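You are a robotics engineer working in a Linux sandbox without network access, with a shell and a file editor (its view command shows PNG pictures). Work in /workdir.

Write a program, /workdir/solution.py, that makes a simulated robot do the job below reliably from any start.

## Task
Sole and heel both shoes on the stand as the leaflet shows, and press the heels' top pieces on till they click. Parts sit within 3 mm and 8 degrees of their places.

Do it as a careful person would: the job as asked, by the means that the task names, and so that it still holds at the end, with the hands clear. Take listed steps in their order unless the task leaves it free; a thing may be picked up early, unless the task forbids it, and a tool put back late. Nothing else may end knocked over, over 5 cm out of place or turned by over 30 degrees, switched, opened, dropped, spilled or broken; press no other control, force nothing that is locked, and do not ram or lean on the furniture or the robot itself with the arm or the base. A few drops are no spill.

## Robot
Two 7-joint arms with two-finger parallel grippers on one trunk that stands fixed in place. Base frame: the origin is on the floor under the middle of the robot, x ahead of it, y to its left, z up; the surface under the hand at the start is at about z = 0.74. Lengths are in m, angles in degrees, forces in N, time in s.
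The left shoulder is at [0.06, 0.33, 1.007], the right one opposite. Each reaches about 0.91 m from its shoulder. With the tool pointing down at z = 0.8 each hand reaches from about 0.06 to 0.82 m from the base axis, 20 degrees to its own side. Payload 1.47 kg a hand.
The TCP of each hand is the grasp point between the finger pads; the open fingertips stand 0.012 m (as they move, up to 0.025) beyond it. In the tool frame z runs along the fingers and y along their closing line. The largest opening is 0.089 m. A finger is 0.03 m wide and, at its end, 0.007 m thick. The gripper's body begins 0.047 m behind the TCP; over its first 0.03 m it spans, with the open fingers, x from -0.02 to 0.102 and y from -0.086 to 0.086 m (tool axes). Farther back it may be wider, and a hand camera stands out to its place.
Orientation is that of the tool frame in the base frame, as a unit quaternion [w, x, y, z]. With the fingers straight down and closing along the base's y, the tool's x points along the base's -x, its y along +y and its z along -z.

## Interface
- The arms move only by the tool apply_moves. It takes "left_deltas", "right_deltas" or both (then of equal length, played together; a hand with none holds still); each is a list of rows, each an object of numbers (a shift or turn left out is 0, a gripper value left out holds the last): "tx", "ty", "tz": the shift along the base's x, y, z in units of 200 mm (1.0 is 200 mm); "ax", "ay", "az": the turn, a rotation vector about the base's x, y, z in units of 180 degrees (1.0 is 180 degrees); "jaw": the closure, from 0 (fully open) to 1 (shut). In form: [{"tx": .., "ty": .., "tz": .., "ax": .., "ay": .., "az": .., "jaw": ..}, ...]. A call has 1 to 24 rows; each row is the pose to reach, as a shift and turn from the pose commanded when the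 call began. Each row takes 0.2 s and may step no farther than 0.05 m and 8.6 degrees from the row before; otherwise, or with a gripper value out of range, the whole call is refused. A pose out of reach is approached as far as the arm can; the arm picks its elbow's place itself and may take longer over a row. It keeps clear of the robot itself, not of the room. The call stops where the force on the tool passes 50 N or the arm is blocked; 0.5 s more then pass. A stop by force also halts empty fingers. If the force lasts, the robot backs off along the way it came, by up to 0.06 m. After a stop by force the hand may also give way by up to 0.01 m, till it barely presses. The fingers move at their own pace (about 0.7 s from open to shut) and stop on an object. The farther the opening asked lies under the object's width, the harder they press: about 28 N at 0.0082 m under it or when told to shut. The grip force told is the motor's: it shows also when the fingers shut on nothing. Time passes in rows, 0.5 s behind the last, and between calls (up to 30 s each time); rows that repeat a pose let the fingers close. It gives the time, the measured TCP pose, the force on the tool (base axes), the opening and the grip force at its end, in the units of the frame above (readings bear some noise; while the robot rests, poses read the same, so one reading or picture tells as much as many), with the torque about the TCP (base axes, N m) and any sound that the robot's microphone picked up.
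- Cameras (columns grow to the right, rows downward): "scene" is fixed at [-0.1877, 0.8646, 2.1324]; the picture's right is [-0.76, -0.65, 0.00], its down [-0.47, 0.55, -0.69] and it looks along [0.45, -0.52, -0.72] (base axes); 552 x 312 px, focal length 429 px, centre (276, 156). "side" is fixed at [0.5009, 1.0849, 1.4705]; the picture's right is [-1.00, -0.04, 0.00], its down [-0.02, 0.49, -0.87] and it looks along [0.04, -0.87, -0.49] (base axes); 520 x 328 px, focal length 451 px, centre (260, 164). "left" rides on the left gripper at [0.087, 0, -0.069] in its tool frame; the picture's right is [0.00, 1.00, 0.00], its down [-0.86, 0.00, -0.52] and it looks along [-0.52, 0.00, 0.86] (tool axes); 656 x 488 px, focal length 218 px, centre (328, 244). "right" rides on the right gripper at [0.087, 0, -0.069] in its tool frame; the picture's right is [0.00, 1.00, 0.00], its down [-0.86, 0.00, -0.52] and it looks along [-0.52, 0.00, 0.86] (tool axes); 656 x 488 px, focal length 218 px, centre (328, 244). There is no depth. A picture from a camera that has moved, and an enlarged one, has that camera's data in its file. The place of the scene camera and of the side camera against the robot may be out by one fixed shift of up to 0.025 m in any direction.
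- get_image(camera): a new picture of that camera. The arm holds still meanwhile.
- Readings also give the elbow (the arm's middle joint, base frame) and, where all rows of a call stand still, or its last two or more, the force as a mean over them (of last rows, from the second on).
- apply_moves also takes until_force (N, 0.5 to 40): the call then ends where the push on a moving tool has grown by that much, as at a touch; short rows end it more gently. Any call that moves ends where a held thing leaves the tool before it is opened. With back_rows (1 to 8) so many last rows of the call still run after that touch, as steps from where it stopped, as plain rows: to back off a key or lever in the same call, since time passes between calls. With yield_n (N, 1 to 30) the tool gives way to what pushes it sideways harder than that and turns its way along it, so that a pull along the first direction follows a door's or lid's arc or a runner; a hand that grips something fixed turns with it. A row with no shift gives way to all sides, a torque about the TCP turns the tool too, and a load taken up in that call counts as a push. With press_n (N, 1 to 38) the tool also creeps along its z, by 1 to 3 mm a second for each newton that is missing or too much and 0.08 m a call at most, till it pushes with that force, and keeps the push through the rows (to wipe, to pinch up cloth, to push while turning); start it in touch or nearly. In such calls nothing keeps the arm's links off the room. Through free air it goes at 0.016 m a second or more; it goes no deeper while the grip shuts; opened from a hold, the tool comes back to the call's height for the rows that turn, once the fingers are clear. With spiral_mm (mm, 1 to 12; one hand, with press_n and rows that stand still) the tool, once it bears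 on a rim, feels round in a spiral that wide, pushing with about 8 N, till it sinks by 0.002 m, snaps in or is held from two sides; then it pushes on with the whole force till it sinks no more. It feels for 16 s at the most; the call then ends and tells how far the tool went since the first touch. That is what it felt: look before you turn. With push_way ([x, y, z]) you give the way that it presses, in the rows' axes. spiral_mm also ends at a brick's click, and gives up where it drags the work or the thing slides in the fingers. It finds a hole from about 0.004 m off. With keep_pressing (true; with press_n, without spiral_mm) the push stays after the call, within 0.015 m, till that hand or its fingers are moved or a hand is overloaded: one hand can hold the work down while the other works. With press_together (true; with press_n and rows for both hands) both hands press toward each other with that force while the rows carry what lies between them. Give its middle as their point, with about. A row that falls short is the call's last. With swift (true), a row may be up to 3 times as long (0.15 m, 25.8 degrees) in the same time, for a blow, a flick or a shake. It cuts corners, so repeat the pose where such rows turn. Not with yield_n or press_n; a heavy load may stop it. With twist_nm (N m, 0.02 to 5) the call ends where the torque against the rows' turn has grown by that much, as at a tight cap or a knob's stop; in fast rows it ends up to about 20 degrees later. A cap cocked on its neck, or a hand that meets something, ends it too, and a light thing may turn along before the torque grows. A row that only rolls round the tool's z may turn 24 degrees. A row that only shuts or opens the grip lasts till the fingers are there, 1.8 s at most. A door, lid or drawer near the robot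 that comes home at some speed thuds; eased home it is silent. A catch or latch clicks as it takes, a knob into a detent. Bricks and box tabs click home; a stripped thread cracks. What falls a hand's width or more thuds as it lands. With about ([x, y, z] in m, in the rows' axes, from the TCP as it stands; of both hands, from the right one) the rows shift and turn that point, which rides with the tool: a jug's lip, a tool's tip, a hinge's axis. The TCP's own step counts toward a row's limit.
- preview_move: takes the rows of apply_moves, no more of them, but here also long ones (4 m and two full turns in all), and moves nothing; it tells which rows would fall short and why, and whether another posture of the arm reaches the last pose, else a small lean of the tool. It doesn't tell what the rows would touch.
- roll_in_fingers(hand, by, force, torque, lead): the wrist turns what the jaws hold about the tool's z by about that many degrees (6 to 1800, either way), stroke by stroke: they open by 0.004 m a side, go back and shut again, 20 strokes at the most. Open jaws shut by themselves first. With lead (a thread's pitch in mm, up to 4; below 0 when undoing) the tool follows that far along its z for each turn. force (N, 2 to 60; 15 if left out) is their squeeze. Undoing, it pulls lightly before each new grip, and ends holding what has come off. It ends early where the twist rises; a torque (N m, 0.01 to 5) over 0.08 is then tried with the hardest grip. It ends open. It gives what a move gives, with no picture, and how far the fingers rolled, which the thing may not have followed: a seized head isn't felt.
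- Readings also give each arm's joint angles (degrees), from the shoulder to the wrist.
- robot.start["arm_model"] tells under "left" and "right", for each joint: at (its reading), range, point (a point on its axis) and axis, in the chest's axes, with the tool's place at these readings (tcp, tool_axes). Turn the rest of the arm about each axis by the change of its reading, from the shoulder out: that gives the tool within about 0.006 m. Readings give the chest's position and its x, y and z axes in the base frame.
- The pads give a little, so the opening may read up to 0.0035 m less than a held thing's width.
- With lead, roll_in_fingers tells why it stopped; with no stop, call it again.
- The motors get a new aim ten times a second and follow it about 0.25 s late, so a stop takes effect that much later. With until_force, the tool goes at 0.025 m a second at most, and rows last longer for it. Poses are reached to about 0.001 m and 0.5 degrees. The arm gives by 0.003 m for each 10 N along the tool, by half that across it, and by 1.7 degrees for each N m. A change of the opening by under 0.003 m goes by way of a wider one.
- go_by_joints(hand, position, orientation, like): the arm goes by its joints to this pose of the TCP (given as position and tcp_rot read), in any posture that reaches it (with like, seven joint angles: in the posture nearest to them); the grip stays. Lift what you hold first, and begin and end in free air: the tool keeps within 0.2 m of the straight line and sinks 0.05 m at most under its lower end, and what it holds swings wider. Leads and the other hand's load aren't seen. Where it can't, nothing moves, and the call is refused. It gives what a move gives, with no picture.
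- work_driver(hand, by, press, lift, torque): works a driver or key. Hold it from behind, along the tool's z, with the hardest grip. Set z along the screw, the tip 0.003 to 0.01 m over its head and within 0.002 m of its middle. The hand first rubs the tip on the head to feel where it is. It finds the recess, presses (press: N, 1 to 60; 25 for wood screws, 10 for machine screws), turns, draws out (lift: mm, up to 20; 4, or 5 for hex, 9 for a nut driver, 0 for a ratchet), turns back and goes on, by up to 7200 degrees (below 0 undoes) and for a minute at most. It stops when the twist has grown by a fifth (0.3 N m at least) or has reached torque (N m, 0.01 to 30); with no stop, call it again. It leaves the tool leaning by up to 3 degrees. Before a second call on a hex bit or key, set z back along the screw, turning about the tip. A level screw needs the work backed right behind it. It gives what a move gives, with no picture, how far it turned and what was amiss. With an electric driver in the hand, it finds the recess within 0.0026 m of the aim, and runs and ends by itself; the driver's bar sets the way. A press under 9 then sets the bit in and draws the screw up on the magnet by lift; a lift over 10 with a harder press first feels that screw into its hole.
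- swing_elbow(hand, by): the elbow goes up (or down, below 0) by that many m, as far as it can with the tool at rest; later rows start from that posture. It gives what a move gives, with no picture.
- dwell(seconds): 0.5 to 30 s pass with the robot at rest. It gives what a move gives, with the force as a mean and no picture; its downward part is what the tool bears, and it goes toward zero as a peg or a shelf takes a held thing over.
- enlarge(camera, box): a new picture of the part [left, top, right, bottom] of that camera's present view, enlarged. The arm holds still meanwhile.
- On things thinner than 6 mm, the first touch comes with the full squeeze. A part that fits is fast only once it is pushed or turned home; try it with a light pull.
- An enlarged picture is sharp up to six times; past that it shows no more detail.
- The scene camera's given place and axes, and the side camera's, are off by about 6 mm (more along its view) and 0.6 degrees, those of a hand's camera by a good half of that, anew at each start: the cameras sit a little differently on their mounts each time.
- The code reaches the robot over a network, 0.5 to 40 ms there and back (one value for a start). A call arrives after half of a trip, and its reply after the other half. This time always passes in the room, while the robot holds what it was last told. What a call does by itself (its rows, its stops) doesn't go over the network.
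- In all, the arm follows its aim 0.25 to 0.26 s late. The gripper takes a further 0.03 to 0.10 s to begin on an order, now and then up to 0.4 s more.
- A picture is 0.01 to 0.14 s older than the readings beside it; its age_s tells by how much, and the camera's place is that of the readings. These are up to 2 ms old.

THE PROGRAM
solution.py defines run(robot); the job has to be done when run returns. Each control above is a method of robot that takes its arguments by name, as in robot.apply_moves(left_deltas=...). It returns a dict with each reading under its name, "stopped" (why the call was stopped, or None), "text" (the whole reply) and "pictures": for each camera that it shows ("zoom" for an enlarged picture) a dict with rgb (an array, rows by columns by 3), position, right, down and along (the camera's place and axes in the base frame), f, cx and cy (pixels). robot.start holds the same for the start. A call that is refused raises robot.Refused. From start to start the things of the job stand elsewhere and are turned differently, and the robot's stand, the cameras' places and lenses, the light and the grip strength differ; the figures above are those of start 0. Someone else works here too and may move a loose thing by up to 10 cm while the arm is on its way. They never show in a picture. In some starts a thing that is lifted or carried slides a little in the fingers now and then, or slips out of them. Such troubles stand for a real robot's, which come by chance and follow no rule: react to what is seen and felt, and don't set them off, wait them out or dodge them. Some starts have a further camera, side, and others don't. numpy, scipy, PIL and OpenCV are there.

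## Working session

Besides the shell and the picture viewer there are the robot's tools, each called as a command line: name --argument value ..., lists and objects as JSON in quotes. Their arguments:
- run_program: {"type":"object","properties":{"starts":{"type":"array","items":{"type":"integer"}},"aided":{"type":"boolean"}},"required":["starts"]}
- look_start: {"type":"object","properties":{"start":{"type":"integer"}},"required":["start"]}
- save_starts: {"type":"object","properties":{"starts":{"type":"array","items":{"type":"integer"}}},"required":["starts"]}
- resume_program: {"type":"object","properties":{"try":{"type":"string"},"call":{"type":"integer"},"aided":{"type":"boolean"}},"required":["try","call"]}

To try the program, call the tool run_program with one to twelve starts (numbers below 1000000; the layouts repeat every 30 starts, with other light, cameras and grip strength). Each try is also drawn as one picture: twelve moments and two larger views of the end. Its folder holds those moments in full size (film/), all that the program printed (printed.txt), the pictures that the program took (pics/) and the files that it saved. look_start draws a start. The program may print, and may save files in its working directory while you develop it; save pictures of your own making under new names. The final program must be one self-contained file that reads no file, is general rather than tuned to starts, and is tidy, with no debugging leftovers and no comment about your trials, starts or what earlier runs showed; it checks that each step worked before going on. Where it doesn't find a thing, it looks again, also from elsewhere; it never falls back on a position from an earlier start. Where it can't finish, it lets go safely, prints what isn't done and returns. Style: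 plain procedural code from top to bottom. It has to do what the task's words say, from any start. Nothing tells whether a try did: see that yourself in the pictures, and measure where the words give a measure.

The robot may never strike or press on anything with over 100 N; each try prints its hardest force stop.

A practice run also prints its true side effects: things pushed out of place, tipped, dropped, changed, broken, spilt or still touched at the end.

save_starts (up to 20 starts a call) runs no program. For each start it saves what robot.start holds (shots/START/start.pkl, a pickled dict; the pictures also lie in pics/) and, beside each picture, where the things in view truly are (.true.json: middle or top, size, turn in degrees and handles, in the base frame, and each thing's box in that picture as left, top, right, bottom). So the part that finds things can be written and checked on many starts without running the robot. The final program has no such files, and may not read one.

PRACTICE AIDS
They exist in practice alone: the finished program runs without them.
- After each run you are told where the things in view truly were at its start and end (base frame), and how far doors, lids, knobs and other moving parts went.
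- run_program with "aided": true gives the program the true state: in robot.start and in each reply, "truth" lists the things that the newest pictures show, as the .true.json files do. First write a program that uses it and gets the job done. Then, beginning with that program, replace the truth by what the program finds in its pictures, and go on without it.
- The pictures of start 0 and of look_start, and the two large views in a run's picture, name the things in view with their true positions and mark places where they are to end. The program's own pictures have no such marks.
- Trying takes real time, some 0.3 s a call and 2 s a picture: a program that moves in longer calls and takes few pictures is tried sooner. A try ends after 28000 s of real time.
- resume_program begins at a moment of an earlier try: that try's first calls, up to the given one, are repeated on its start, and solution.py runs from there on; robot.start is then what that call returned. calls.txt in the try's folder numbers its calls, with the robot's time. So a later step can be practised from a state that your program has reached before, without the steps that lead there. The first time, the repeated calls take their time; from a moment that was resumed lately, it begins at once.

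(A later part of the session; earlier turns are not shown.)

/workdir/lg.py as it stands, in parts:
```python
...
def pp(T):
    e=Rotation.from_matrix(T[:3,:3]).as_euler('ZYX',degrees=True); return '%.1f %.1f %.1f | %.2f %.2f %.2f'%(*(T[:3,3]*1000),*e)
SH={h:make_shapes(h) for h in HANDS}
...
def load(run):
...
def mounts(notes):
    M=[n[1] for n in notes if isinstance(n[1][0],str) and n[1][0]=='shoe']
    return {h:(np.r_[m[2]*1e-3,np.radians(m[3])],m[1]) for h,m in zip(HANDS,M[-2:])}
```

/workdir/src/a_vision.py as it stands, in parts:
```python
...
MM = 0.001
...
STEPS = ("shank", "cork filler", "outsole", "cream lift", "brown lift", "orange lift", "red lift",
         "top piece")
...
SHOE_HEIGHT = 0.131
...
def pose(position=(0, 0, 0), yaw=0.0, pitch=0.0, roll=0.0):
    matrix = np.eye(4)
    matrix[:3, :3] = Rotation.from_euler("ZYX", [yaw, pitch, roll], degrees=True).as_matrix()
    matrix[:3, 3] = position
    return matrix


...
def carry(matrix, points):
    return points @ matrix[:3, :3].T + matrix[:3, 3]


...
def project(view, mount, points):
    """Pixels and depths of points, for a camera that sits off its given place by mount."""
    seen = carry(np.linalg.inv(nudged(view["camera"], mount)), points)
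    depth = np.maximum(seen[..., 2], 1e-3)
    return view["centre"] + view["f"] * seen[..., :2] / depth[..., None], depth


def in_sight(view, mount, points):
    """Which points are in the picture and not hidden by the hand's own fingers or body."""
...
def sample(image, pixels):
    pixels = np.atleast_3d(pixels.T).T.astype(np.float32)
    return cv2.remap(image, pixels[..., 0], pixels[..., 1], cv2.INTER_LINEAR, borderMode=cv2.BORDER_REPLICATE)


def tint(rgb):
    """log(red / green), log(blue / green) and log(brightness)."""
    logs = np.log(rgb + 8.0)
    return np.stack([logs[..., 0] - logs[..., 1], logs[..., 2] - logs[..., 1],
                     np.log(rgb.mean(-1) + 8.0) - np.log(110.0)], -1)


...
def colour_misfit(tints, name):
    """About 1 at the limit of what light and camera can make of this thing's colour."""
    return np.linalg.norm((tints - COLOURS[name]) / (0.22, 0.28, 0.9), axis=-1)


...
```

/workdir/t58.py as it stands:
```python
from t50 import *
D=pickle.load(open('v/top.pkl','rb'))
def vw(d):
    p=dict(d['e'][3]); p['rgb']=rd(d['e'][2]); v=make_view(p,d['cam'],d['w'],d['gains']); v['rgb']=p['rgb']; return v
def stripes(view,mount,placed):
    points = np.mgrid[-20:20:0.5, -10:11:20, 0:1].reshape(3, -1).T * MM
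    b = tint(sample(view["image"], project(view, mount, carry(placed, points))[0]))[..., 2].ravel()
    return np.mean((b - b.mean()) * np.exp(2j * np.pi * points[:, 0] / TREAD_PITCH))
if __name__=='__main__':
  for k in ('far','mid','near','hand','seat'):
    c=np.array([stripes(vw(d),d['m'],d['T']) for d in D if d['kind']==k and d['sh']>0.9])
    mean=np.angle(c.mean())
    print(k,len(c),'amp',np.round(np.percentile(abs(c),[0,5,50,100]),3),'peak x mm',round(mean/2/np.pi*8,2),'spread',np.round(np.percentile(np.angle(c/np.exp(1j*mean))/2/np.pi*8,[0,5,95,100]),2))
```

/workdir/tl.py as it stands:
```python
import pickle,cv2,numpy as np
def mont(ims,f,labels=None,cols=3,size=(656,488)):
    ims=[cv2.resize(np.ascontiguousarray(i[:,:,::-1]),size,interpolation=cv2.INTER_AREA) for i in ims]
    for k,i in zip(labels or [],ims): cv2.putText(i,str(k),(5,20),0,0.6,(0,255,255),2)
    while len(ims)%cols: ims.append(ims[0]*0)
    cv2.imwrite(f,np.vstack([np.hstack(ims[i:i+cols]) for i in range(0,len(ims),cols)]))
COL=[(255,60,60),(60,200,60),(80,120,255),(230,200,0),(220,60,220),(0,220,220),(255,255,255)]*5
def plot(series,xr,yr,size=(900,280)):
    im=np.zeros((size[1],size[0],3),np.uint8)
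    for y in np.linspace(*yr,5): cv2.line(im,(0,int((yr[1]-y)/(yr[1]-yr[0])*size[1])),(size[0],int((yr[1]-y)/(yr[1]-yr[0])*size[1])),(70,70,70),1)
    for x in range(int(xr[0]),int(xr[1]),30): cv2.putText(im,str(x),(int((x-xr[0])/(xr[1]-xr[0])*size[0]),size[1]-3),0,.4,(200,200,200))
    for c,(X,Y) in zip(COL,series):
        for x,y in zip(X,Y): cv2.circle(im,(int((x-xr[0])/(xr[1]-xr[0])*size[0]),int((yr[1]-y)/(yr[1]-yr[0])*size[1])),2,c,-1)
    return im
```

```bash
cd /workdir/src; cat a_vision.py; cat ../lg.py; cat x_flip.py x_test.py
```

```text
"""Sole and heel two shoes: shank, cork filler, outsole, four heel lifts and a top piece on each.

Each hand works on the shoe and the tray of its own side. Things are found by fitting their
outlines to the hand camera's pictures. Poses are 4 x 4 matrices; lengths are in m, angles in
degrees. A thing's frame lies in its top face, with x toward the toe and z up.
"""
import itertools

import cv2
import numpy as np
from scipy.interpolate import CubicSpline
from scipy.spatial import cKDTree
from scipy.spatial.transform import Rotation

MM = 0.001
HANDS = ("left", "right")
STEPS = ("shank", "cork filler", "outsole", "cream lift", "brown lift", "orange lift", "red lift",
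         "top piece")

# The right shoe in mm, from the middle between its heel pins; the left one is its mirror image.
SOLE = [(-36.8, 0.0), (-34.6, -11.4), (-25.2, -23.1), (-13.0, -28.9), (1.0, -30.9), (21.0, -29.5),
        (43.0, -26.4), (63.0, -24.7), (81.0, -27.8), (98.9, -34.1), (117.0, -40.7), (135.0, -44.3),
        (151.0, -42.6), (169.3, -36.7), (187.9, -26.6), (200.7, -15.9), (205.9, -7.9), (207.0, -1.2),
        (204.3, 6.3), (195.5, 15.9), (179.6, 26.9), (161.2, 35.9), (143.0, 41.6), (125.0, 43.7),
        (106.9, 41.7), (84.9, 37.7), (60.9, 33.9), (35.0, 32.2), (9.0, 31.6), (-11.0, 29.2),
        (-25.2, 23.1), (-34.3, 12.0)]
PINS = [(-12.0, 0.0), (12.0, 0.0)]
PEGS = [(45.0, 4.0), (99.0, 4.0)]
HOLE_RADIUS = 3.1
PIN_HEIGHT = 0.050
PEG_HEIGHT = 0.007
RECESS_DEPTH = 0.006
TREAD_PITCH, TREAD_HEIGHT = 0.008, 0.0012
SHOE_HEIGHT = 0.131
SHOE_SPACING = 0.12
TABLE_Z = 0.74
# From the middle between the heels: the side wall, and the leaflet's foot and its left end.
WALL_Y = -0.508
LEAFLET_X, LEAFLET_END = 0.24, 0.07

FULL_OPENING = 0.089
EASY_STRETCH, FULL_STRETCH = 0.62, 0.645
UPPER_ARM, FOREARM, FOREARM_KINK = 0.298, 0.351, 12.7
# The joint angles, elbow in, at which a hand lies almost level before the stand.
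TURNING_POSTURE = (15, 17, 10, 145, 105, 68, -163)
# How far the fingertips reach below a part's top face.
GRIP_DEPTHS = {"shank": 0.0055, "cork filler": 0.007, "outsole": 0.0075}
# Other grips than the one a part is fitted with: a turn of the hand, then a shift (mm) along the pads.
SPARE_GRIPS = {"shank": [(90, 10), (90, -10), (0, 28), (0, -28)], "cork filler": [(-65, 8.5), (0, 12), (0, -10)],
               "outsole": [(0, -40), (0, 20), (0, -66)]}
HEEL_GRIPS = [(90, 0), (49, -4), (-49, -4)]
# Places to look from: x, and the distance from the shoe toward the hand's own side.
SHOE_LOOKOUTS = ((0.56, 0.15), (0.58, 0.03), (0.52, 0.09))
PART_LOOKOUTS = ((0.60, 0.27), (0.66, 0.22), (0.68, 0.10), (0.56, 0.12), (0.51, -0.02))
# Views of the shoe that calibrate a camera: the tool's x and height over the shoe, its yaw and lean.
CALIBRATION_VIEWS = ((-0.04, 0.19, 0, 20), (0.0, 0.11, 50, 15), (-0.02, 0.10, 0, 3), (0.0, 0.11, -50, 15),
                     (0.05, 0.09, 0, 15), (0.125, 0.07, 0, 20))

BODY_COLOUR = (1.01, 1.01, 0.98)
# Colours of the top faces as log(red / green), log(blue / green), and their usual brightness.
COLOURS = {"shoe": (0.45, -0.58, 0.0), "shank": (-0.27, 0.36, -0.3), "cork filler": (0.32, -0.66, 0.1),
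           "outsole": (0.10, -0.03, -0.7), "cream lift": (0.09, -0.28, 0.5),
           "brown lift": (0.38, -0.20, -0.6), "orange lift": (0.58, -0.85, 0.1),
           "red lift": (0.90, -0.08, -0.4), "top piece": (0.03, -0.02, -0.8)}


# ---------------------------------------------------------------- poses

def pose(position=(0, 0, 0), yaw=0.0, pitch=0.0, roll=0.0):
    matrix = np.eye(4)
    matrix[:3, :3] = Rotation.from_euler("ZYX", [yaw, pitch, roll], degrees=True).as_matrix()
    matrix[:3, 3] = position
    return matrix


def nudged(matrix, change):
    """The pose shifted by change[:3] and turned by change[3:] (radians), both in its own axes."""
    step = np.eye(4)
    step[:3, :3] = Rotation.from_rotvec(change[3:]).as_matrix()
    step[:3, 3] = change[:3]
    return matrix @ step


def difference(first, second):
    """The change that nudged() needs to get from the first pose to the second."""
    step = np.linalg.inv(first) @ second
    return np.r_[step[:3, 3], Rotation.from_matrix(step[:3, :3]).as_rotvec()]


def shifted(matrix, x=0.0, y=0.0, z=0.0):
    return pose((x, y, z)) @ matrix


def carry(matrix, points):
    return points @ matrix[:3, :3].T + matrix[:3, 3]


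def yaw_of(matrix):
    return np.degrees(np.arctan2(matrix[1, 0], matrix[0, 0]))


def wrapped(angle):
    return (angle + 180) % 360 - 180


def slope_of(matrix):
    return np.degrees(np.arccos(np.clip(matrix[2, 2], -1, 1)))


# ---------------------------------------------------------------- shapes

def arc(x, y, radius, start, end):
    angles = np.radians(np.linspace(start, end, 60))
    return np.c_[x + radius * np.cos(angles), y + radius * np.sin(angles)]


def walk(polygon, step):
    """Evenly spaced points round an anticlockwise polygon, with outward normals; corners left out."""
    ring = np.vstack([polygon, polygon[:1]])
    length = np.r_[0, np.cumsum(np.linalg.norm(np.diff(ring, axis=0), axis=1))]
    places = np.linspace(0, length[-1], int(length[-1] / step), endpoint=False)
    before, points, after = (np.c_[tuple(np.interp((places + d) % length[-1], length, c) for c in ring.T)]
                             for d in (-0.8, 0, 0.8))
    chord = after - before
    span = np.linalg.norm(chord, axis=1)
    smooth = span > 1.58
    return points[smooth], (np.c_[chord[:, 1], -chord[:, 0]] / span[:, None])[smooth]


def sole_outline(inset=0.0, rear=-np.inf):
    """The sole's outline, drawn in by inset and cut off square at x = rear."""
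    knots = np.array(SOLE + SOLE[:1])
    length = np.r_[0, np.cumsum(np.linalg.norm(np.diff(knots, axis=0), axis=1))]
    rim = CubicSpline(length, knots, bc_type="periodic")(np.arange(0, length[-1], 0.2))
    points, normals = walk(rim, 0.2)
    points = points - inset * normals
    return points[(cKDTree(rim).query(points)[0] > inset - 0.02) & (points[:, 0] >= rear)]


def heel_outline(layer):
    radius, rear = 30.0 - 1.25 * layer, -35.4 + 1.75 * layer
    return np.vstack([[(27.0, -radius), (27.0, radius)], arc(rear + radius, 0, radius, 90, 270)])


def shank_outline():
    return np.vstack([arc(104.5, 5, 6.5, 0, 90), arc(39.5, 5, 6.5, 90, 180),
                      arc(39.5, 3, 6.5, 180, 270), arc(104.5, 3, 6.5, 270, 360)])


def make_shape(name, hand, outline, openings, grip, top, thickness):
    """A flat thing. Its frame lies at the grip (x, y, yaw), which is seated at the height top (all mm)."""
    mirror = -1 if hand == "left" else 1
    seat = pose(np.array([grip[0], mirror * grip[1], top]) * MM, mirror * grip[2])

    def local(points, origin=grip[:2]):
        return np.c_[(points - origin) * (1, mirror), np.zeros(len(points))] @ seat[:3, :3]

    def within(polygon, points):
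        ring = polygon.astype(np.float32)
        return np.array([cv2.pointPolygonTest(ring, (float(x), float(y)), True) for x, y in points])

    step = 3.0 if np.ptp(outline[:, 0]) > 100 else 1.5
    loops = [walk(outline, step)]
    for opening in openings:
        points, normals = walk(opening, min(step, np.ptp(opening[:, 0]) / 4))
        loops.append((points, -normals))
    grid = np.mgrid[-40:210:step * 2, -45:45:step * 1.5].reshape(2, -1).T
    grid = grid[within(outline, grid) > 2.5]
    for opening in openings:
        grid = grid[within(opening, grid) < -2.5]
    rim, grips = local(loops[0][0]) * MM, []
    for yaw, x in [(0, 0)] + SPARE_GRIPS.get(name, HEEL_GRIPS):
        frame = pose(yaw=mirror * yaw) @ pose((x * MM, 0, 0))
        points = carry(np.linalg.inv(frame), rim)
        across = points[np.abs(points[:, 0]) < 0.015, 1]
        grips.append((frame @ pose((0, (across.max() + across.min()) / 2, 0)), np.ptp(across)))
    return {"name": name, "rim": rim, "thickness": thickness * MM, "upside_down": False,
            "grips": grips, "grip_depth": GRIP_DEPTHS.get(name, 0.009),
            "points": local(np.vstack([loop[0] for loop in loops])) * MM,
            "normals": local(np.vstack([loop[1] for loop in loops]), 0),
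            "face": local(grid) * MM, "seat": seat}


def make_shapes(hand):
    def holes(centres):
        return [arc(x, y, HOLE_RADIUS, 0, 354) for x, y in centres]

    table = [("shoe", sole_outline(), [sole_outline(14.65, 30.2)], (0, 0, 0), 0, 6),
             ("shank", shank_outline(), holes(PEGS), (72, 4, 0), 0, 6),
             ("cork filler", sole_outline(15.85, 114.2), [], (134, -0.7, -12), 0, 6),
             ("outsole", sole_outline(), holes(PINS + PEGS), (52, 3.6, 4), 8, 8),
             ("top piece", heel_outline(4), [], (2, 0, 0), 54, 9)]
    table += [(name, heel_outline(layer), holes(PINS), (2, 0, 0), 17 + 9 * layer, 9)
              for layer, name in enumerate(STEPS[3:7])]
    shapes = {row[0]: make_shape(row[0], hand, *row[1:]) for row in table}
    for row in (table[2], table[4]):
        mirrored = make_shape(row[0], HANDS[hand == "left"], *row[1:])
        shapes[row[0]]["underside"] = dict(mirrored, upside_down=True)
    return shapes


# ---------------------------------------------------------------- pictures

def fingertip_reach(opening):
    """How far the fingertips stand beyond the TCP; they swing forward as they close."""
    return np.sqrt(0.055 ** 2 - (opening / 2 - 0.009) ** 2) - 0.030


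def camera_of(picture):
    camera = np.eye(4)
    axes = np.column_stack([picture["right"], picture["down"], picture["along"]])
    camera[:3, :3] = Rotation.from_matrix(axes).as_matrix()
    camera[:3, 3] = picture["position"]
    return camera


def white_balance(picture):
    """Gains that take out a hand camera's colour cast. The gripper's body shows at the picture's foot."""
    rows, columns, _ = picture["rgb"].shape
    body = np.median(picture["rgb"][rows * 12 // 13:, columns * 2 // 5:columns * 3 // 5], axis=(0, 1)) + 1
    return (body.mean() / body * BODY_COLOUR).astype(np.float32)


def make_view(picture, camera_on_tool, opening, gains):
    camera = camera_of(picture)
    return {"image": cv2.GaussianBlur(np.asarray(picture["rgb"], np.float32) * gains, (0, 0), 0.8),
            "camera": camera, "f": picture["f"], "centre": np.array([picture["cx"], picture["cy"]]) - 0.5,
            "tool": camera @ np.linalg.inv(camera_on_tool), "opening": opening}


def project(view, mount, points):
    """Pixels and depths of points, for a camera that sits off its given place by mount."""
    seen = carry(np.linalg.inv(nudged(view["camera"], mount)), points)
    depth = np.maximum(seen[..., 2], 1e-3)
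    return view["centre"] + view["f"] * seen[..., :2] / depth[..., None], depth


def in_sight(view, mount, points):
    """Which points are in the picture and not hidden by the hand's own fingers or body."""
    pixels, _ = project(view, mount, points)
    clear = ((pixels > 4) & (pixels < np.array(view["image"].shape[1::-1]) - 5)).all(-1)
    to_tool = np.linalg.inv(view["tool"])
    eye = (to_tool @ nudged(view["camera"], mount))[:3, 3]
    rays = carry(to_tool, points) - eye + 1e-12
    half, tip = view["opening"] / 2, fingertip_reach(view["opening"])
    boxes = [((-0.04, -0.09, -0.10), (0.04, 0.09, -0.050))]
    for side in (1, -1):
        boxes += [((-0.016, side * (half - MM), tip - 0.045), (0.016, side * (half + 0.011), tip + MM)),
                  ((-0.016, side * (half - MM), -0.06), (0.016, side * (half + 0.035), tip - 0.035))]
    for corner, opposite in boxes:
        first, second = (corner - eye) / rays, (opposite - eye) / rays
        enter, leave = np.minimum(first, second).max(-1), np.maximum(first, second).min(-1)
        clear &= (enter > leave) | (enter > 1) | (leave < 0)
    return clear


def sample(image, pixels):
    pixels = np.atleast_3d(pixels.T).T.astype(np.float32)
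    return cv2.remap(image, pixels[..., 0], pixels[..., 1], cv2.INTER_LINEAR, borderMode=cv2.BORDER_REPLICATE)


def tint(rgb):
    """log(red / green), log(blue / green) and log(brightness)."""
    logs = np.log(rgb + 8.0)
    return np.stack([logs[..., 0] - logs[..., 1], logs[..., 2] - logs[..., 1],
                     np.log(rgb.mean(-1) + 8.0) - np.log(110.0)], -1)


def face_tints(view, mount, shape, placed):
    """The points of the top face that are in sight, and their tints."""
    points = shape["face"][in_sight(view, mount, carry(placed, shape["face"]))]
    if len(points) < 5:
        return None, None
    return points, tint(sample(view["image"], project(view, mount, carry(placed, points))[0])).reshape(-1, 3)


def colour_misfit(tints, name):
    """About 1 at the limit of what light and camera can make of this thing's colour."""
    return np.linalg.norm((tints - COLOURS[name]) / (0.22, 0.28, 0.9), axis=-1)


def tread_patch(view, mount, placed):
    """A 1 mm grid over the middle of the top piece: its x, and the log(brightness) there."""
    x, y = np.mgrid[-20:20, -12:13] * MM
    points = carry(placed, np.dstack([x, y, np.full(x.shape, TREAD_HEIGHT)]))
    return x, tint(sample(view["image"], project(view, mount, points)[0]))[..., 2]


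def tread_match(view, mount, placed):
    """1 if the stripes of the tread show in their places, 0 if none show, below 0 if they are displaced."""
    x, patch = tread_patch(view, mount, placed)
    return min(np.mean((patch - patch.mean()) * np.cos(2 * np.pi * x / TREAD_PITCH)) / 0.055, 1)


def tread_contrast(view, mount, placed):
    """How strongly stripes show on the top piece, whichever way they run. Its underside has none."""
    _, patch = tread_patch(view, mount, placed)
    return max(np.median(np.abs(rows[4:-4] - (rows[:-8] + rows[8:]) / 2)) for rows in (patch, patch.T))


# ---------------------------------------------------------------- fitting outlines

def find_edges(view, mount, shape, placed, reach):
    """Looks across the outline, as far as reach, for the edge of the thing's top face.

    Gives the outline's points that are in sight, the edge's pixel and normal at each of them,
    the metres per pixel there, and a weight that is 0 where no edge was seen.
    """
    face, tints = face_tints(view, mount, shape, placed)
    shown = in_sight(view, mount, carry(placed, shape["points"]))
    if face is None or shown.sum() < 10:
        return None
    points, normals = shape["points"][shown], shape["normals"][shown]
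    pixels, depth = project(view, mount, carry(placed, points))
    ahead, outward = (project(view, mount, carry(placed, points + 1e-4 * way))[0] - pixels
                      for way in (np.cross((0, 0, 1), normals), normals))
    ahead /= np.linalg.norm(ahead, axis=1)[:, None] + 1e-12
    across = np.c_[ahead[:, 1], -ahead[:, 0]]
    across *= np.sign((across * outward).sum(1))[:, None]
    scale = depth / view["f"]
    span = np.maximum(reach / scale, 2.0)
    step = max(0.5, np.median(span) / 25)
    inset = int(np.ceil(max(2.5, 1.5 * view["f"] / 218, 2 * step) / step))
    count = int(np.median(span) * 1.2 / step) + inset + 2
    offsets = np.arange(-count, count + 1) * step
    lines = pixels[:, None] + offsets[None, :, None] * across[:, None]
    image = view["image"] if step < 1 else cv2.GaussianBlur(view["image"], (0, 0), 0.7 * step)
    profile = sum(sample(image, lines + d * ahead[:, None]) for d in (-1.5, 0, 1.5)) / 3
    change = np.linalg.norm(np.gradient(profile, axis=1), axis=2)
    behind, beyond = np.roll(profile, inset, axis=1), np.roll(profile, -inset, axis=1)
    contrast = np.linalg.norm(np.log((behind + 15) / (beyond + 15)), axis=2)
    usual = np.median(tints, axis=0)
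    unlike = tint(behind) - usual
    # Shadows cross the face, so the brightness may also be that of the face nearby.
    nearby = tints[cKDTree(face).query(points)[1], 2:] - usual[2]
    unlike[..., 2] -= np.clip(unlike[..., 2], np.minimum(nearby, 0), np.maximum(nearby, 0))
    alike = np.exp(-0.5 * ((unlike / (0.14, 0.18, 0.35)) ** 2).sum(2))
    steepest = cv2.dilate(change, np.ones((1, 2 * inset + 1)))
    merit = np.minimum(contrast / 0.3, 1) * (change / (steepest + 1e-6)) ** 2 * alike
    merit *= (change >= np.roll(change, 1, axis=1)) & (change > np.roll(change, -1, axis=1))
    merit[:, :inset] = merit[:, -inset:] = 0
    merit *= np.abs(offsets) < 1.2 * span[:, None]
    best = (merit * np.exp(-(offsets / span[:, None]) ** 2)).argmax(1).clip(1, 2 * count - 1)
    rows = np.arange(len(best))
    low, peak, high = (change[rows, best + d] for d in (-1, 0, 1))
    fine = np.clip(0.5 * (high - low) / np.maximum(2 * peak - low - high, 1e-6), -0.5, 0.5)
    weight = np.where(merit[rows, best] > 0.15, merit[rows, best], 0)
    # A side wall seen as a thin strip blurs into the edge.
    foot = project(view, mount, carry(placed, points - (0, 0, shape["thickness"])))[0]
    wall = ((foot - pixels) * across).sum(1).clip(0)
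    strip = np.where(wall < 2 * inset * step, wall, 0)
    weight *= np.where(wall > strip, 0.5, 1 / (1 + (strip * scale / (0.3 * MM)) ** 2))
    found = pixels + (offsets[best] + fine * step - 0.3 * strip.clip(0, 3))[:, None] * across
    return points, found, across, scale, weight


def misses(view, mount, placed, edges):
    points, found, across, scale, _ = edges
    return ((project(view, mount, carry(placed, points))[0] - found) * across).sum(1) * scale


def fit(views, mount, shape, placed, reaches, leeway=(20, 20, 20, 10, 10, 30), calibrate=False):
    """Moves the pose, and with calibrate the camera's mount too, till the outline meets the edges.

    leeway is how far the first pose may be off (mm, degrees). Gives the pose, the mount and the
    agreement with each view.
    """
    first = placed
    units = np.tile(np.repeat([MM, np.radians(1)], 3), 2)
    sigma = np.r_[leeway, 4, 4, 4, 0.5, 0.5, 0.5] * units
    free = 12 if calibrate else 6
    for reach in reaches:
        seen = [(view, find_edges(view, mount, shape, placed, reach * MM)) for view in views]
        seen = [(view, edges) for view, edges in seen if edges is not None]
        if not seen:
            break
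        weight = np.concatenate([edges[4] for _, edges in seen])
        noise = max(0.15, reach / 4) * MM

        def errors(change):
            return np.concatenate([misses(view, mount + change[6:], nudged(placed, change[:6]), edges)
                                   for view, edges in seen])

        start = errors(np.zeros(12))
        slopes = np.column_stack([(errors(1e-5 * unit) - start) / 1e-5 for unit in np.eye(12)[:free]])
        drift, change = np.r_[difference(first, placed), mount][:free], np.zeros(12)
        for _ in range(6):
            trust = weight / (1 + ((start + slopes @ change[:free]) / noise) ** 2) / (2 * noise) ** 2
            change[:free] = -np.linalg.solve((slopes.T * trust) @ slopes + np.diag(sigma[:free] ** -2),
                                             (slopes.T * trust) @ start + drift / sigma[:free] ** 2)
        placed, mount = nudged(placed, change[:6]), mount + change[6:]
    return placed, mount, [agreement(view, mount, shape, placed) for view in views]


def agreement(view, mount, shape, placed):
    """The share of the outline in sight that lies on an edge. On the top piece the tread counts too."""
    edges = find_edges(view, mount, shape, placed, MM)
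    if edges is None or len(edges[0]) < 0.35 * len(shape["points"]):
        return 0.0
    near = np.abs(misses(view, mount, placed, edges)) < np.maximum(0.4 * MM, 0.7 * edges[3])
    share = float(np.mean(near & (edges[4] > 0)))
    if shape["name"] != "top piece":
        return share
    if shape["upside_down"]:
        return share if tread_contrast(view, mount, placed) < 0.06 else 0.0
    return 0.7 * share + 0.3 * tread_match(view, mount, placed)


def candidates(view, mount, shape, height, centre, half_x, half_y):
    """The two likeliest level poses of the thing at this height, from its colour and outline."""
    cell = max(1.5 * MM, half_x / 170)
    extent = np.abs(shape["rim"]).max() * 1.1
    ticks = np.arange(-half_x - extent, half_x + extent, cell)
    ground = np.dstack(np.meshgrid(centre[0] + ticks, centre[1] + ticks) + (np.full((len(ticks),) * 2, height),))
    clear = in_sight(view, mount, ground)
    pixels, depth = project(view, mount, ground)
    blur = max(0.4 * cell * view["f"] / np.median(depth[clear]), 0.3) if clear.any() else 1
    plan = sample(cv2.GaussianBlur(view["image"], (0, 0), blur), pixels)
    match = np.exp(-colour_misfit(tint(plan), shape["name"]) ** 4).astype(np.float32) * clear
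    logs = cv2.GaussianBlur(np.log(plan + 15), (0, 0), 0.8)
    along_y, along_x = np.gradient(logs, axis=(0, 1))
    edge = [np.linalg.norm(along_x * np.cos(a) + along_y * np.sin(a), axis=2) for a in np.arange(12) * np.pi / 12]
    strongest = np.max(edge, axis=0)
    edge = np.array([cv2.dilate(np.minimum(e / 0.15, 1) * (e / (strongest + 1e-6)) ** 6 * clear, np.ones((2, 2)))
                     for e in edge])
    probe = 13 if shape["name"] == "shoe" else 5
    allowed = (cv2.blur(match, (probe, probe)) > 0.4) & (np.abs(ticks) < half_x) & (np.abs(ticks) < half_y)[:, None]
    rows, columns = np.nonzero(allowed[::2, ::2])
    if not len(rows):
        return []
    spots = (rows * len(ticks) + columns) * 2
    every = max(1, len(shape["rim"]) // 60)
    rim, normals = shape["rim"][::every], shape["normals"][:len(shape["rim"]):every]
    face = shape["face"][::max(1, len(shape["face"]) // 30)]
    yaws = np.arange(-180, 180, 3 if extent > 0.1 else 6)
    scores = []
    for yaw in yaws:
        turn = pose(yaw=yaw)
        ways = carry(turn, normals)
        layer = np.round(np.arctan2(ways[:, 1], ways[:, 0]) / np.pi * 12).astype(int) % 12
        on_rim, on_face = (np.round(carry(turn, p)[:, :2] / cell).astype(int) @ (1, len(ticks)) for p in (rim, face))
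        scores.append(edge.ravel()[spots[:, None] + on_rim + layer * match.size].mean(1)
                      * match.ravel()[spots[:, None] + on_face].mean(1))
    scores, places, found = np.array(scores), ground.reshape(-1, 3)[spots], []
    while len(found) < 2 and scores.max() > 0.25:
        turn, spot = np.unravel_index(scores.argmax(), scores.shape)
        found.append(pose(places[spot], yaws[turn]))
        similar = np.abs(wrapped(yaws - yaws[turn])) < 30
        scores[np.ix_(similar, np.linalg.norm(places - places[spot], axis=1) < 0.015)] = 0
    return found
import sys,time,json,pickle; sys.path.insert(0,'src')
import numpy as np, cv2
from tl import *
exec(open('src/a_vision.py').read())
def pp(T):
    e=Rotation.from_matrix(T[:3,:3]).as_euler('ZYX',degrees=True); return '%.1f %.1f %.1f | %.2f %.2f %.2f'%(*(T[:3,3]*1000),*e)
SH={h:make_shapes(h) for h in HANDS}
def toolr(r,h):
    w,x,y,z=r[h+'_tcp_rot']; T=pose(r[h+'_position']); T[:3,:3]=Rotation.from_quat([x,y,z,w]).as_matrix(); return T
class Lazy(dict):
    def __getitem__(self,n):
        p,cam,w,h,T=dict.__getitem__(self,n); p=dict(p); p['rgb']=cv2.imdecode(p['rgb'],1)
        v=make_view(p,cam,w,self.gains.get(h,1)); v['hand']=h; v['rgb']=p['rgb']; v['read']=T; return v
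def load(run):
    import glob
    d=glob.glob('runs/%03d_*'%run)[0] if isinstance(run,int) else 'runs/'+run
    L=pickle.load(open(d+'/log.pkl','rb')); views=Lazy(); last={}; notes=[]; calls={}
    cams={}
    import os
    f='shots/%s/start.pkl'%d.split('start')[1]
    views.gains={h:white_balance(pickle.load(open(f,'rb'))['pictures'][h]) for h in HANDS} if os.path.exists(f) else {}
    for e in L:
        if e[0]=='note': notes.append(e[1:]); continue
        if e[0]=='cams':
            cams=e[1]
            if len(e)>2: views.gains=e[2]
            continue
        _,n,h,c,a,r=e; last.update(r); calls[n]=(h,c,a,r)
        for k,p in r['pictures'].items():
            views[n]=(p,cams.get(h),last[h+'_grip_width'],h,toolr(last,h))
    return views,notes,calls
def draw(v,mount,shape,T,gain=1.2):
    im=np.clip(v['rgb']*gain,0,255).astype(np.uint8).copy()
    e=find_edges(v,mount,shape,T,MM)
    if e is None: return im
    m=misses(v,mount,T,e); uv=project(v,mount,carry(T,e[0]))[0]
    for p,a,w,s in zip(uv,m,e[4],e[3]): cv2.circle(im,(int(p[0]*16),int(p[1]*16)),20,(0,255,0) if w>0 and abs(a)<max(0.4e-3,.7*s) else (255,0,0) if w>0 else (0,0,255),-1,cv2.LINE_AA,4)
    return im
def mounts(notes):
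    M=[n[1] for n in notes if isinstance(n[1][0],str) and n[1][0]=='shoe']
    return {h:(np.r_[m[2]*1e-3,np.radians(m[3])],m[1]) for h,m in zip(HANDS,M[-2:])}


_dropping = place


def place(arm, shape, held):
    if _STATE["drops"] or "underside" not in shape:
        return _dropping(arm, shape, held)
    _STATE["drops"] += 1
    fake = dict(shape, upside_down=True)
    lean = np.degrees(np.arcsin(tool_of(arm)[2, 0]))
    lay_aside(arm, fake, (0, 0, lean, False))
    share, face, placed = find_part(arm, shape, PART_LOOKOUTS[::-1], [])
    grip = turning_grip(arm, fake, placed)
    note("TEST FLIP", grip)
    if grip:
        share, face, placed = close_in(arm, shape, face, placed, grip)
        if share and pick(arm, shape, placed, grip) is not None:
            turn_over(arm, shape)
    note("TEST FLIP END")
    stand_off(arm, PART_LOOKOUTS[-1])
from scipy.optimize import least_squares


def arm_motion(model, joints):
    motion = np.eye(4)
    for point, axis, at, angle in zip(model["point"], model["axis"], model["at"], joints):
        turned = nudged(pose(point), np.r_[0, 0, 0, np.multiply(axis, np.radians(angle - at))])
        motion = motion @ turned @ pose(np.negative(point))
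    return motion


def _run(robot):
    reading = dict(robot.start)
    arms = [make_arm(robot, hand, reading) for hand in HANDS]
    for arm in arms:
        turn_camera_ahead(arm)
    move(arms[0], pointing((0.6, 0.35, 1.05), 0, 20))
    arm = arms[1]
    def show(label):
        print(label, np.round(read(arm, "joint angles")).astype(int).tolist(), _STATE["t"], np.round(difference(arm["aim"], tool_of(arm))[:3] / MM, 1))
    def twist(t):
        model, joints = robot.start["arm_model"]["right"], np.array(read(arm, "joint angles"))
        here = arm_motion(model, joints)
        like = least_squares(lambda q: np.r_[difference(here, arm_motion(model, q)), 0.01 * (q[2] - t)], joints).x
        r = command(arm, "go_by_joints", hand="right", position=read(arm, "position"), orientation=read(arm, "tcp_rot"), like=like.tolist())
        show("  %g %s" % (t, np.round(like).astype(int).tolist()))
    for p in ((0.60, -0.315, 1.05), (0.70, -0.315, 1.0), (0.50, -0.25, 0.976)):
        move(arm, pointing(p, 0, 20))
        for t in (20, 10, 5, 0, -10, 0):
            twist(t)
```

```bash
cd /workdir; cat nv.sh; grep -n "" runs/040_start46/notes.txt | sed -n '/=====.*right orange/,$p' | cut -c1-170 | head -70
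```

```text
# nv.sh RUN from to
awk -v a=$2 -v b=$3 '{n=substr($1,2)+0} n>=a && n<=b' runs/$1/notes.txt | awk '/   truth/{k=$0; sub(/^[^ ]+ [^ ]+/,"",k); if(k==last) next; last=k} {print}' | grep -v " tuck \| settle " | sed 's/; the commanded pose.*\(got\|one\)//; s/ heel / /; s/-0\.0\b/0/g; s/\.0\b//g' | cut -c1-${4:-150}
238:#361 512s ===== right orange lift
239:#362 512s    truth orange heel lift [0.756, -0.326, 0.758] -12 0 [0.754, 0.763]
240:#363 512s    truth orange heel lift [0.756, -0.326, 0.758] -12 0 [0.754, 0.763]
241:#363 512s identify [759.5 -326.8 762.0 | -12.0 0.0 0.0] 0.981 
242:#363 512s plan (0, 0, 2, False) -9.767 112
243:#366 516s    truth orange heel lift [0.756, -0.326, 0.758] -12 0 [0.754, 0.763]
244:#366 516s measure [759.4 -326.9 763.1 | -12.0 0.0 0.0] 1 
245:#368 518s    truth orange heel lift [0.756, -0.326, 0.758] -12 0 [0.754, 0.763]
246:#368 518s measure [759.3 -326.8 763.0 | -12.1 0.0 -0.0] 1 
247:#370 522s   settle [-0.09, -0.36, -0.28] False [0.7, 0.0, 0.1]
248:#370 522s down [-0.09, -0.36, -0.28]
249:#371 524s grip 0.055 0.0551 26.6 [0.9, 0.0, 0.4] [-0.09, -0.36, 0.02] [6.8, 59.0, -11.7, 60.0, 11.2, 60.1, 7.4]
250:#374 527s TEXT ['stopped in row 2 (right hand): the held thing left the tool; the commanded pose is now the measured one']
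251:#375 527s    truth orange heel lift [0.785, -0.271, 0.773] 70 90 [0.746, 0.801]
252:#378 532s    truth orange heel lift [0.785, -0.271, 0.773] 70 90 [0.746, 0.801]
253:#380 535s    truth orange heel lift [0.785, -0.271, 0.773] 70 90 [0.746, 0.801]
254:#382 538s    truth orange heel lift [0.785, -0.271, 0.773] 70 90 [0.746, 0.801]
255:#383 538s    truth orange heel lift [0.785, -0.271, 0.773] 70 90 [0.746, 0.801]
256:#383 538s identify [790.0 -269.3 779.5 | 64.8 -2.9 19.9] 0.4051 
257:#384 538s    truth orange heel lift [0.785, -0.271, 0.773] 70 90 [0.746, 0.801]
258:#384 538s identify [806.7 -276.7 747.7 | 66.2 -0.0 0.0] 0.2468 
259:#385 541s tuck [9.26, -4.8, 11.74, 114.5, -9.4, 52.1, 25.8] [13.0, -4.8, 7.4, 114.6, -7.8, 51.9, 24.6] None
260:#387 544s    truth orange heel lift [0.785, -0.271, 0.773] 70 90 [0.746, 0.801]
261:#388 544s    truth orange heel lift [0.785, -0.271, 0.773] 70 90 [0.746, 0.801]
262:#388 544s identify [780.2 -258.8 788.0 | 47.3 25.8 2.2] 0.6772 
263:#390 548s    truth orange heel lift [0.785, -0.271, 0.773] 70 90 [0.746, 0.801]
264:#392 550s    truth orange heel lift [0.785, -0.271, 0.773] 70 90 [0.746, 0.801]
265:#394 552s    truth orange heel lift [0.785, -0.271, 0.773] 70 90 [0.746, 0.801]
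266:#394 552s plan (0, 0, 40, True) -2.491 101
267:#396 556s tuck [24.52, 10.2, -12.92, 102.0, 3.9, 51.3, -13.7] [21.8, 10.3, -11.3, 102.2, 7.2, 51.3, -15.8] None
268:#399 560s    truth orange heel lift [0.785, -0.271, 0.773] 70 90 [0.746, 0.801]
269:#399 560s measure [780.2 -258.8 788.0 | 47.3 25.8 2.2] 0 
270:#399 560s MISLED (0, 0, 40, True)
271:#402 565s    truth orange heel lift [0.785, -0.271, 0.773] 70 90 [0.746, 0.801]
272:#404 567s    truth orange heel lift [0.785, -0.271, 0.773] 70 90 [0.746, 0.801]
273:#406 570s    truth orange heel lift [0.785, -0.271, 0.773] 70 90 [0.746, 0.801]
274:#407 572s tuck [7.12, 19.1, 9.18, 85.5, -2.4, 56.8, 18.3] [12.6, 18.9, 7.1, 85.4, -10.2, 57.3, 22.9] None
275:#409 574s    truth orange heel lift [0.785, -0.271, 0.773] 70 90 [0.746, 0.801]
276:#410 574s    truth orange heel lift [0.785, -0.271, 0.773] 70 90 [0.746, 0.801]
277:#410 574s identify [790.4 -269.3 779.0 | 64.9 -2.7 19.5] 0.4051 
278:#411 574s    truth orange heel lift [0.785, -0.271, 0.773] 70 90 [0.746, 0.801]
279:#411 574s identify [806.9 -276.6 747.6 | 66.1 -0.0 0.0] 0.2595 
280:#413 578s    truth orange heel lift [0.785, -0.271, 0.773] 70 90 [0.746, 0.801]
281:#414 578s    truth orange heel lift [0.785, -0.271, 0.773] 70 90 [0.746, 0.801]
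282:#414 578s identify [780.0 -258.5 788.2 | 47.0 26.0 2.1] 0.6519 
283:#416 582s    truth orange heel lift [0.785, -0.271, 0.773] 70 90 [0.746, 0.801]
284:#418 585s    truth orange heel lift [0.785, -0.271, 0.773] 70 90 [0.746, 0.801]
285:#420 587s    truth orange heel lift [0.785, -0.271, 0.773] 70 90 [0.746, 0.801]
286:#420 587s plan (0, 0, 40, True) -2.493 101
287:#422 590s tuck [24.34, 10.0, -12.74, 102.5, 3.7, 50.8, -13.2] [20.4, 10.1, -9.8, 102.5, 6.8, 51.0, -15.2] None
288:#425 594s    truth orange heel lift [0.785, -0.271, 0.773] 70 90 [0.746, 0.801]
289:#425 594s measure [780.0 -258.5 788.2 | 47.0 26.0 2.1] 0 
290:#425 594s MISLED (0, 0, 40, True)
291:#428 599s    truth orange heel lift [0.785, -0.271, 0.773] 70 90 [0.746, 0.801]
292:#430 602s    truth orange heel lift [0.785, -0.271, 0.773] 70 90 [0.746, 0.801]
293:#432 605s    truth orange heel lift [0.785, -0.271, 0.773] 70 90 [0.746, 0.801]
294:#433 606s tuck [7.73, 18.7, 9.17, 85.8, -3.7, 56.6, 19.3] [12.6, 18.7, 7.2, 85.7, -10.3, 57.0, 23.1] None
295:#435 609s    truth orange heel lift [0.785, -0.271, 0.773] 70 90 [0.746, 0.801]
296:#436 609s    truth orange heel lift [0.785, -0.271, 0.773] 70 90 [0.746, 0.801]
297:#436 609s identify [789.8 -269.0 780.0 | 64.8 -3.3 20.8] 0.4177 
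298:#437 609s    truth orange heel lift [0.785, -0.271, 0.773] 70 90 [0.746, 0.801]
299:#437 609s identify [807.8 -276.8 744.5 | 66.6 1.7 16.4] 0.3418 
300:#439 614s    truth orange heel lift [0.785, -0.271, 0.773] 70 90 [0.746, 0.801]
301:#440 614s    truth orange heel lift [0.785, -0.271, 0.773] 70 90 [0.746, 0.801]
302:#440 614s identify [779.9 -258.6 788.3 | 47.2 25.9 2.3] 0.6709 
303:#442 618s    truth orange heel lift [0.785, -0.271, 0.773] 70 90 [0.746, 0.801]
304:#444 620s    truth orange heel lift [0.785, -0.271, 0.773] 70 90 [0.746, 0.801]
305:#446 622s    truth orange heel lift [0.785, -0.271, 0.773] 70 90 [0.746, 0.801]
306:#446 622s FAILED right orange lift
307:#447 624s tuck [30.38, -10.0, -4.98, 119.7, -8.4, 52.2, 29.6] [27.1, -9.7, -0.8, 119.6, -11.1, 52.5, 31.6] None
```

```bash
cd /workdir; cat t61.py; cat tl.py; ls runs | tail -20; df -h . | tail -1
```

```text
from t58 import *
from t57 import setup2
import t50
rng=np.random.default_rng(0); a=[];b=[]
for d in D[::2]:
    v=vw(d); a.append(tread_contrast(v,d['m'],d['T']))
    for j in range(6):
        u=rng.uniform(-1,1,6); ray=d['T'][:3,3]-v['camera'][:3,3]
        b.append(tread_contrast(v,d['m'],shifted(d['T'],*(ray*u[2]*0.2))@pose((u[0]*0.005,u[1]*0.005,0),u[3]*180,u[4]*15,u[5]*15)))
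print('face up, right fit',np.round(np.percentile(a,[0,5,50]),3),'wrong fits',np.round(np.percentile(b,[0,1,5,50]),3))
mine,view,P,m,cam,gains,s=setup2('038_start1032','right'); G=pics('038_start1032'); shape=SH['right']['top piece']; arm={'mount':m}
def chain(G,g,opens=(0.089,0.062,0.062)):
    T=candidates(view(G[g][0],0.089),m,shape,0.761,(0.57,-0.29),0.38,0.35)[0]
    for e,w,mg in zip(G[g][1:4],opens,(0.025,0.015,0.008)):
        v=view(e,w); t50.look_at=lambda *a:v; s,f,T=t50.measure(arm,shape,T,mg); print(g,e[0],round(s,2),f['upside_down'],pp(T),round(tread_contrast(v,m,T),3))
for g in (25,26,27,35): chain(G,g)
mine,view,P,m,cam,gains,s=setup2('038_start1035','right'); chain(pics('038_start1035'),30)
mine,view,P,m,cam,gains,s=setup2('038_start1033','right'); chain(pics('038_start1033'),19)
import pickle,cv2,numpy as np
def mont(ims,f,labels=None,cols=3,size=(656,488)):
    ims=[cv2.resize(np.ascontiguousarray(i[:,:,::-1]),size,interpolation=cv2.INTER_AREA) for i in ims]
    for k,i in zip(labels or [],ims): cv2.putText(i,str(k),(5,20),0,0.6,(0,255,255),2)
    while len(ims)%cols: ims.append(ims[0]*0)
    cv2.imwrite(f,np.vstack([np.hstack(ims[i:i+cols]) for i in range(0,len(ims),cols)]))
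COL=[(255,60,60),(60,200,60),(80,120,255),(230,200,0),(220,60,220),(0,220,220),(255,255,255)]*5
def plot(series,xr,yr,size=(900,280)):
    im=np.zeros((size[1],size[0],3),np.uint8)
    for y in np.linspace(*yr,5): cv2.line(im,(0,int((yr[1]-y)/(yr[1]-yr[0])*size[1])),(size[0],int((yr[1]-y)/(yr[1]-yr[0])*size[1])),(70,70,70),1)
    for x in range(int(xr[0]),int(xr[1]),30): cv2.putText(im,str(x),(int((x-xr[0])/(xr[1]-xr[0])*size[0]),size[1]-3),0,.4,(200,200,200))
    for c,(X,Y) in zip(COL,series):
        for x,y in zip(X,Y): cv2.circle(im,(int((x-xr[0])/(xr[1]-xr[0])*size[0]),int((yr[1]-y)/(yr[1]-yr[0])*size[1])),2,c,-1)
    return im
036_start1026
036_start1027
036_start1028
036_start1029
038_start1030
038_start1031
038_start1032
038_start1033
038_start1034
038_start1035
038_start1036
038_start1037
038_start1038
038_start1039
040_start1026
040_start1032
040_start1035
040_start145
040_start46
040_start82
/dev/vda        252G  5.8G   76G   8% /
```

```bash
cd /workdir; cat > t62.py <<'E'
from lg import *
ims=[];L=[]
for run,a,b,c in (('040_start46',376,395,(0.789,-0.271,0.773)),('040_start145',730,790,(0.591,0.274,0.773))):
    views,notes,calls=load(run); M=mounts(notes); k=0
    for n in range(a,b):
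        if n in views and calls[n][1]=='get_image' and k<5:
            v=views[n]; m=M[v['hand']][0]; p=project(v,m,np.array(c))[0]; k+=1
            print(n,v['hand'],np.round(v['camera'][:3,3],3),np.round(p))
            im=cv2.copyMakeBorder(v['rgb'],300,300,300,300,0); x,y=(p+300).astype(int)
            ims.append(im[y-45:y+45,x-45:x+45]); L.append(n)
mont(ims,'v/a.png',L,5,(300,300))
E
python3 t62.py
```

```text
378 right [ 0.717 -0.266  1.147] [331. 155.]
380 right [ 0.737 -0.145  1.147] [404. 168.]
382 right [ 0.618 -0.166  1.146] [397.  84.]
387 right [ 0.567 -0.027  1.147] [492.  48.]
390 right [ 0.617 -0.196  1.146] [377.  85.]
742 left [0.657 0.345 1.146] [370. 240.]
747 left [0.719 0.295 1.145] [341. 273.]
750 left [0.738 0.175 1.146] [275. 283.]
753 left [0.618 0.195 1.145] [283. 217.]
757 left [0.568 0.055 1.146] [199. 188.]
```

View /workdir/v/a.png

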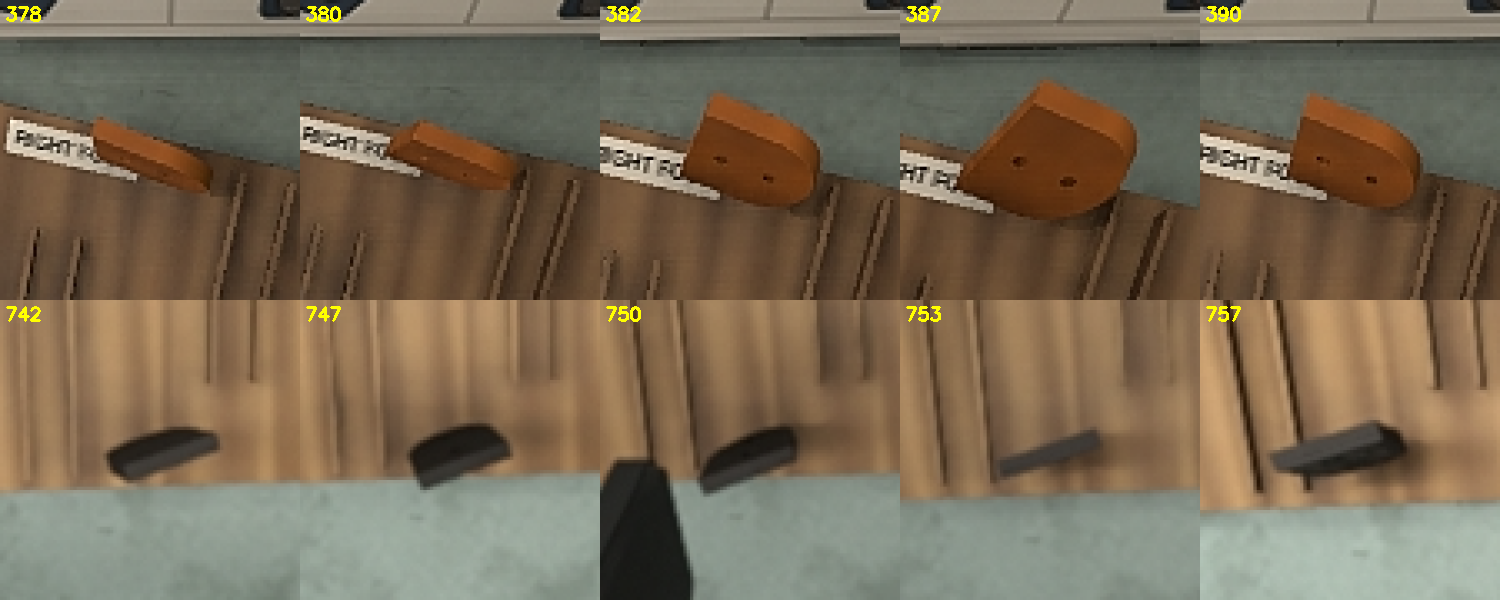

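```bash
cd /workdir; cat >> src/a_vision.py <<'E'


def find_standing(views, mount, shape, centre, half):
    """Looks for the thing standing on its edge: a narrow strip that has its colour at every height, in every view.

    Gives how much the likeliest strip stands out from all its sides, and its pose, with x along it.
    """
    cell, plan, count = 2 * MM, 0, 1e-6
    ticks = np.arange(-half, half, cell)
    grid = np.dstack(np.meshgrid(ticks, ticks) + (np.zeros((len(ticks),) * 2),)) + centre
    for view, height in itertools.product(views, (-0.014, 0, 0.014)):
        clear = in_sight(view, mount, grid + (0, 0, height))[..., None]
        plan = plan + clear * tint(sample(view["image"], project(view, mount, grid + (0, 0, height))[0]))
        count = count + clear
    plan, best = (plan / count).astype(np.float32), (0.0, None)
    for yaw in range(-90, 90, 15):
        y, x = np.mgrid[-25:26, -25:26] * cell
        along, across, _ = carry(pose(yaw=-yaw), np.dstack([x, y, 0 * x])).transpose(2, 0, 1)
        masks = [(np.abs(along - a) < length) & (np.abs(across - b) < 0.004) for a, b, length in
                 ((0, 0, 0.02), (0, 0.02, 0.02), (0, -0.02, 0.02), (0.04, 0, 0.005), (-0.04, 0, 0.005))]
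        strip, *sides = (cv2.filter2D(plan, -1, mask / mask.sum()) for mask in masks)
        contrast = np.min([np.linalg.norm((strip - side) * (2, 2, 1), axis=2) for side in sides], axis=0)
        score = contrast * np.exp(-colour_misfit(strip + (0, 0, 0.3), shape["name"]) ** 4) * (count[..., 0] > 8)
        if score.max() > best[0]:
            best = (score.max(), pose(grid.reshape(-1, 3)[score.argmax()], yaw))
    return best
E
cat > t63.py <<'E'
from lg import *
for run,a,b,c in (('040_start46',376,447,(0.789,-0.271,0.773,70)),('040_start145',730,860,(0.591,0.274,0.773,-72))):
    views,notes,calls=load(run); M=mounts(notes)
    N=[n for n in range(a,b) if n in views and calls[n][1]=='get_image']
    print(c,N)
    for i in (0,8):
        V=[views[n] for n in N[i:i+5]]; h=V[0]['hand']; m,shoe=M[h]; side=1 if h=='left' else -1
        centre=shoe[:3,3]+(0.05,0.22*side,0.032-SHOE_HEIGHT)
        for name in STEPS:
            t=time.time(); s,T=find_standing(V,m,SH[h][name],centre,0.3); print('  ',name,round(s,2),pp(T),round(time.time()-t,1))
E
python3 t63.py
```

```text
(0.789, -0.271, 0.773, 70) [378, 380, 382, 387, 390, 392, 394, 402, 404, 406, 409, 413, 416, 418, 420, 428, 430, 432, 435, 439, 442, 444, 446]
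   shank 0.04 865.7 -225.4 772.1 | -45.00 0.00 0.00 2.6
   cork filler 0.56 779.7 -289.4 772.1 | -75.00 0.00 0.00 2.5
   outsole 0.52 605.7 -61.4 772.1 | -30.00 0.00 0.00 2.4
   cream lift 0.55 801.7 -279.4 772.1 | 75.00 0.00 0.00 2.3
   brown lift 0.47 627.7 -287.4 772.1 | -75.00 0.00 0.00 2.4
   orange lift 0.95 781.7 -277.4 772.1 | 75.00 0.00 0.00 2.4
   red lift 0.43 607.7 -285.4 772.1 | 15.00 0.00 0.00 2.6
   top piece 0.51 605.7 -61.4 772.1 | -30.00 0.00 0.00 2.2
   shank 0.04 865.7 -225.4 772.1 | -45.00 0.00 0.00 2.5
   cork filler 0.57 779.7 -291.4 772.1 | -75.00 0.00 0.00 2.9
   outsole 0.51 605.7 -61.4 772.1 | -30.00 0.00 0.00 2.3
   cream lift 0.56 801.7 -279.4 772.1 | 75.00 0.00 0.00 2.2
   brown lift 0.46 627.7 -287.4 772.1 | -75.00 0.00 0.00 1.9
   orange lift 0.96 781.7 -277.4 772.1 | 75.00 0.00 0.00 2.1
   red lift 0.43 607.7 -283.4 772.1 | 30.00 0.00 0.00 2.1
   top piece 0.5 605.7 -61.4 772.1 | -30.00 0.00 0.00 2.1
(0.591, 0.274, 0.773, -72) [742, 747, 750, 753, 757, 760, 765, 771, 779, 784, 787, 790, 794, 797, 803, 809, 814, 818, 821, 824, 828, 831, 837, 844, 852, 856, 859]
   shank 0.12 670.3 116.7 772.2 | -30.00 0.00 0.00 2.1
   cork filler 0.03 814.3 406.7 772.2 | 0.00 0.00 0.00 2.1
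   outsole 0.89 590.3 274.7 772.2 | -75.00 0.00 0.00 2.2
   cream lift 0.51 576.3 258.7 772.2 | 75.00 0.00 0.00 2.1
   brown lift 0.27 618.3 84.7 772.2 | 15.00 0.00 0.00 2.4
   orange lift 0.0 592.3 46.7 772.2 | 0.00 0.00 0.00 2.8
   red lift 0.0 596.3 46.7 772.2 | 0.00 0.00 0.00 2.4
   top piece 0.82 590.3 274.7 772.2 | -75.00 0.00 0.00 2.6
   shank 0.13 670.3 116.7 772.2 | -30.00 0.00 0.00 2.0
   cork filler 0.03 814.3 406.7 772.2 | 0.00 0.00 0.00 2.2
   outsole 0.91 590.3 274.7 772.2 | -75.00 0.00 0.00 2.0
   cream lift 0.52 576.3 258.7 772.2 | 75.00 0.00 0.00 2.3
   brown lift 0.28 620.3 84.7 772.2 | 15.00 0.00 0.00 2.2
   orange lift 0.0 582.3 48.7 772.2 | -15.00 0.00 0.00 2.2
   red lift 0.0 598.3 46.7 772.2 | 0.00 0.00 0.00 2.1
   top piece 0.86 590.3 274.7 772.2 | -75.00 0.00 0.00 2.3
```

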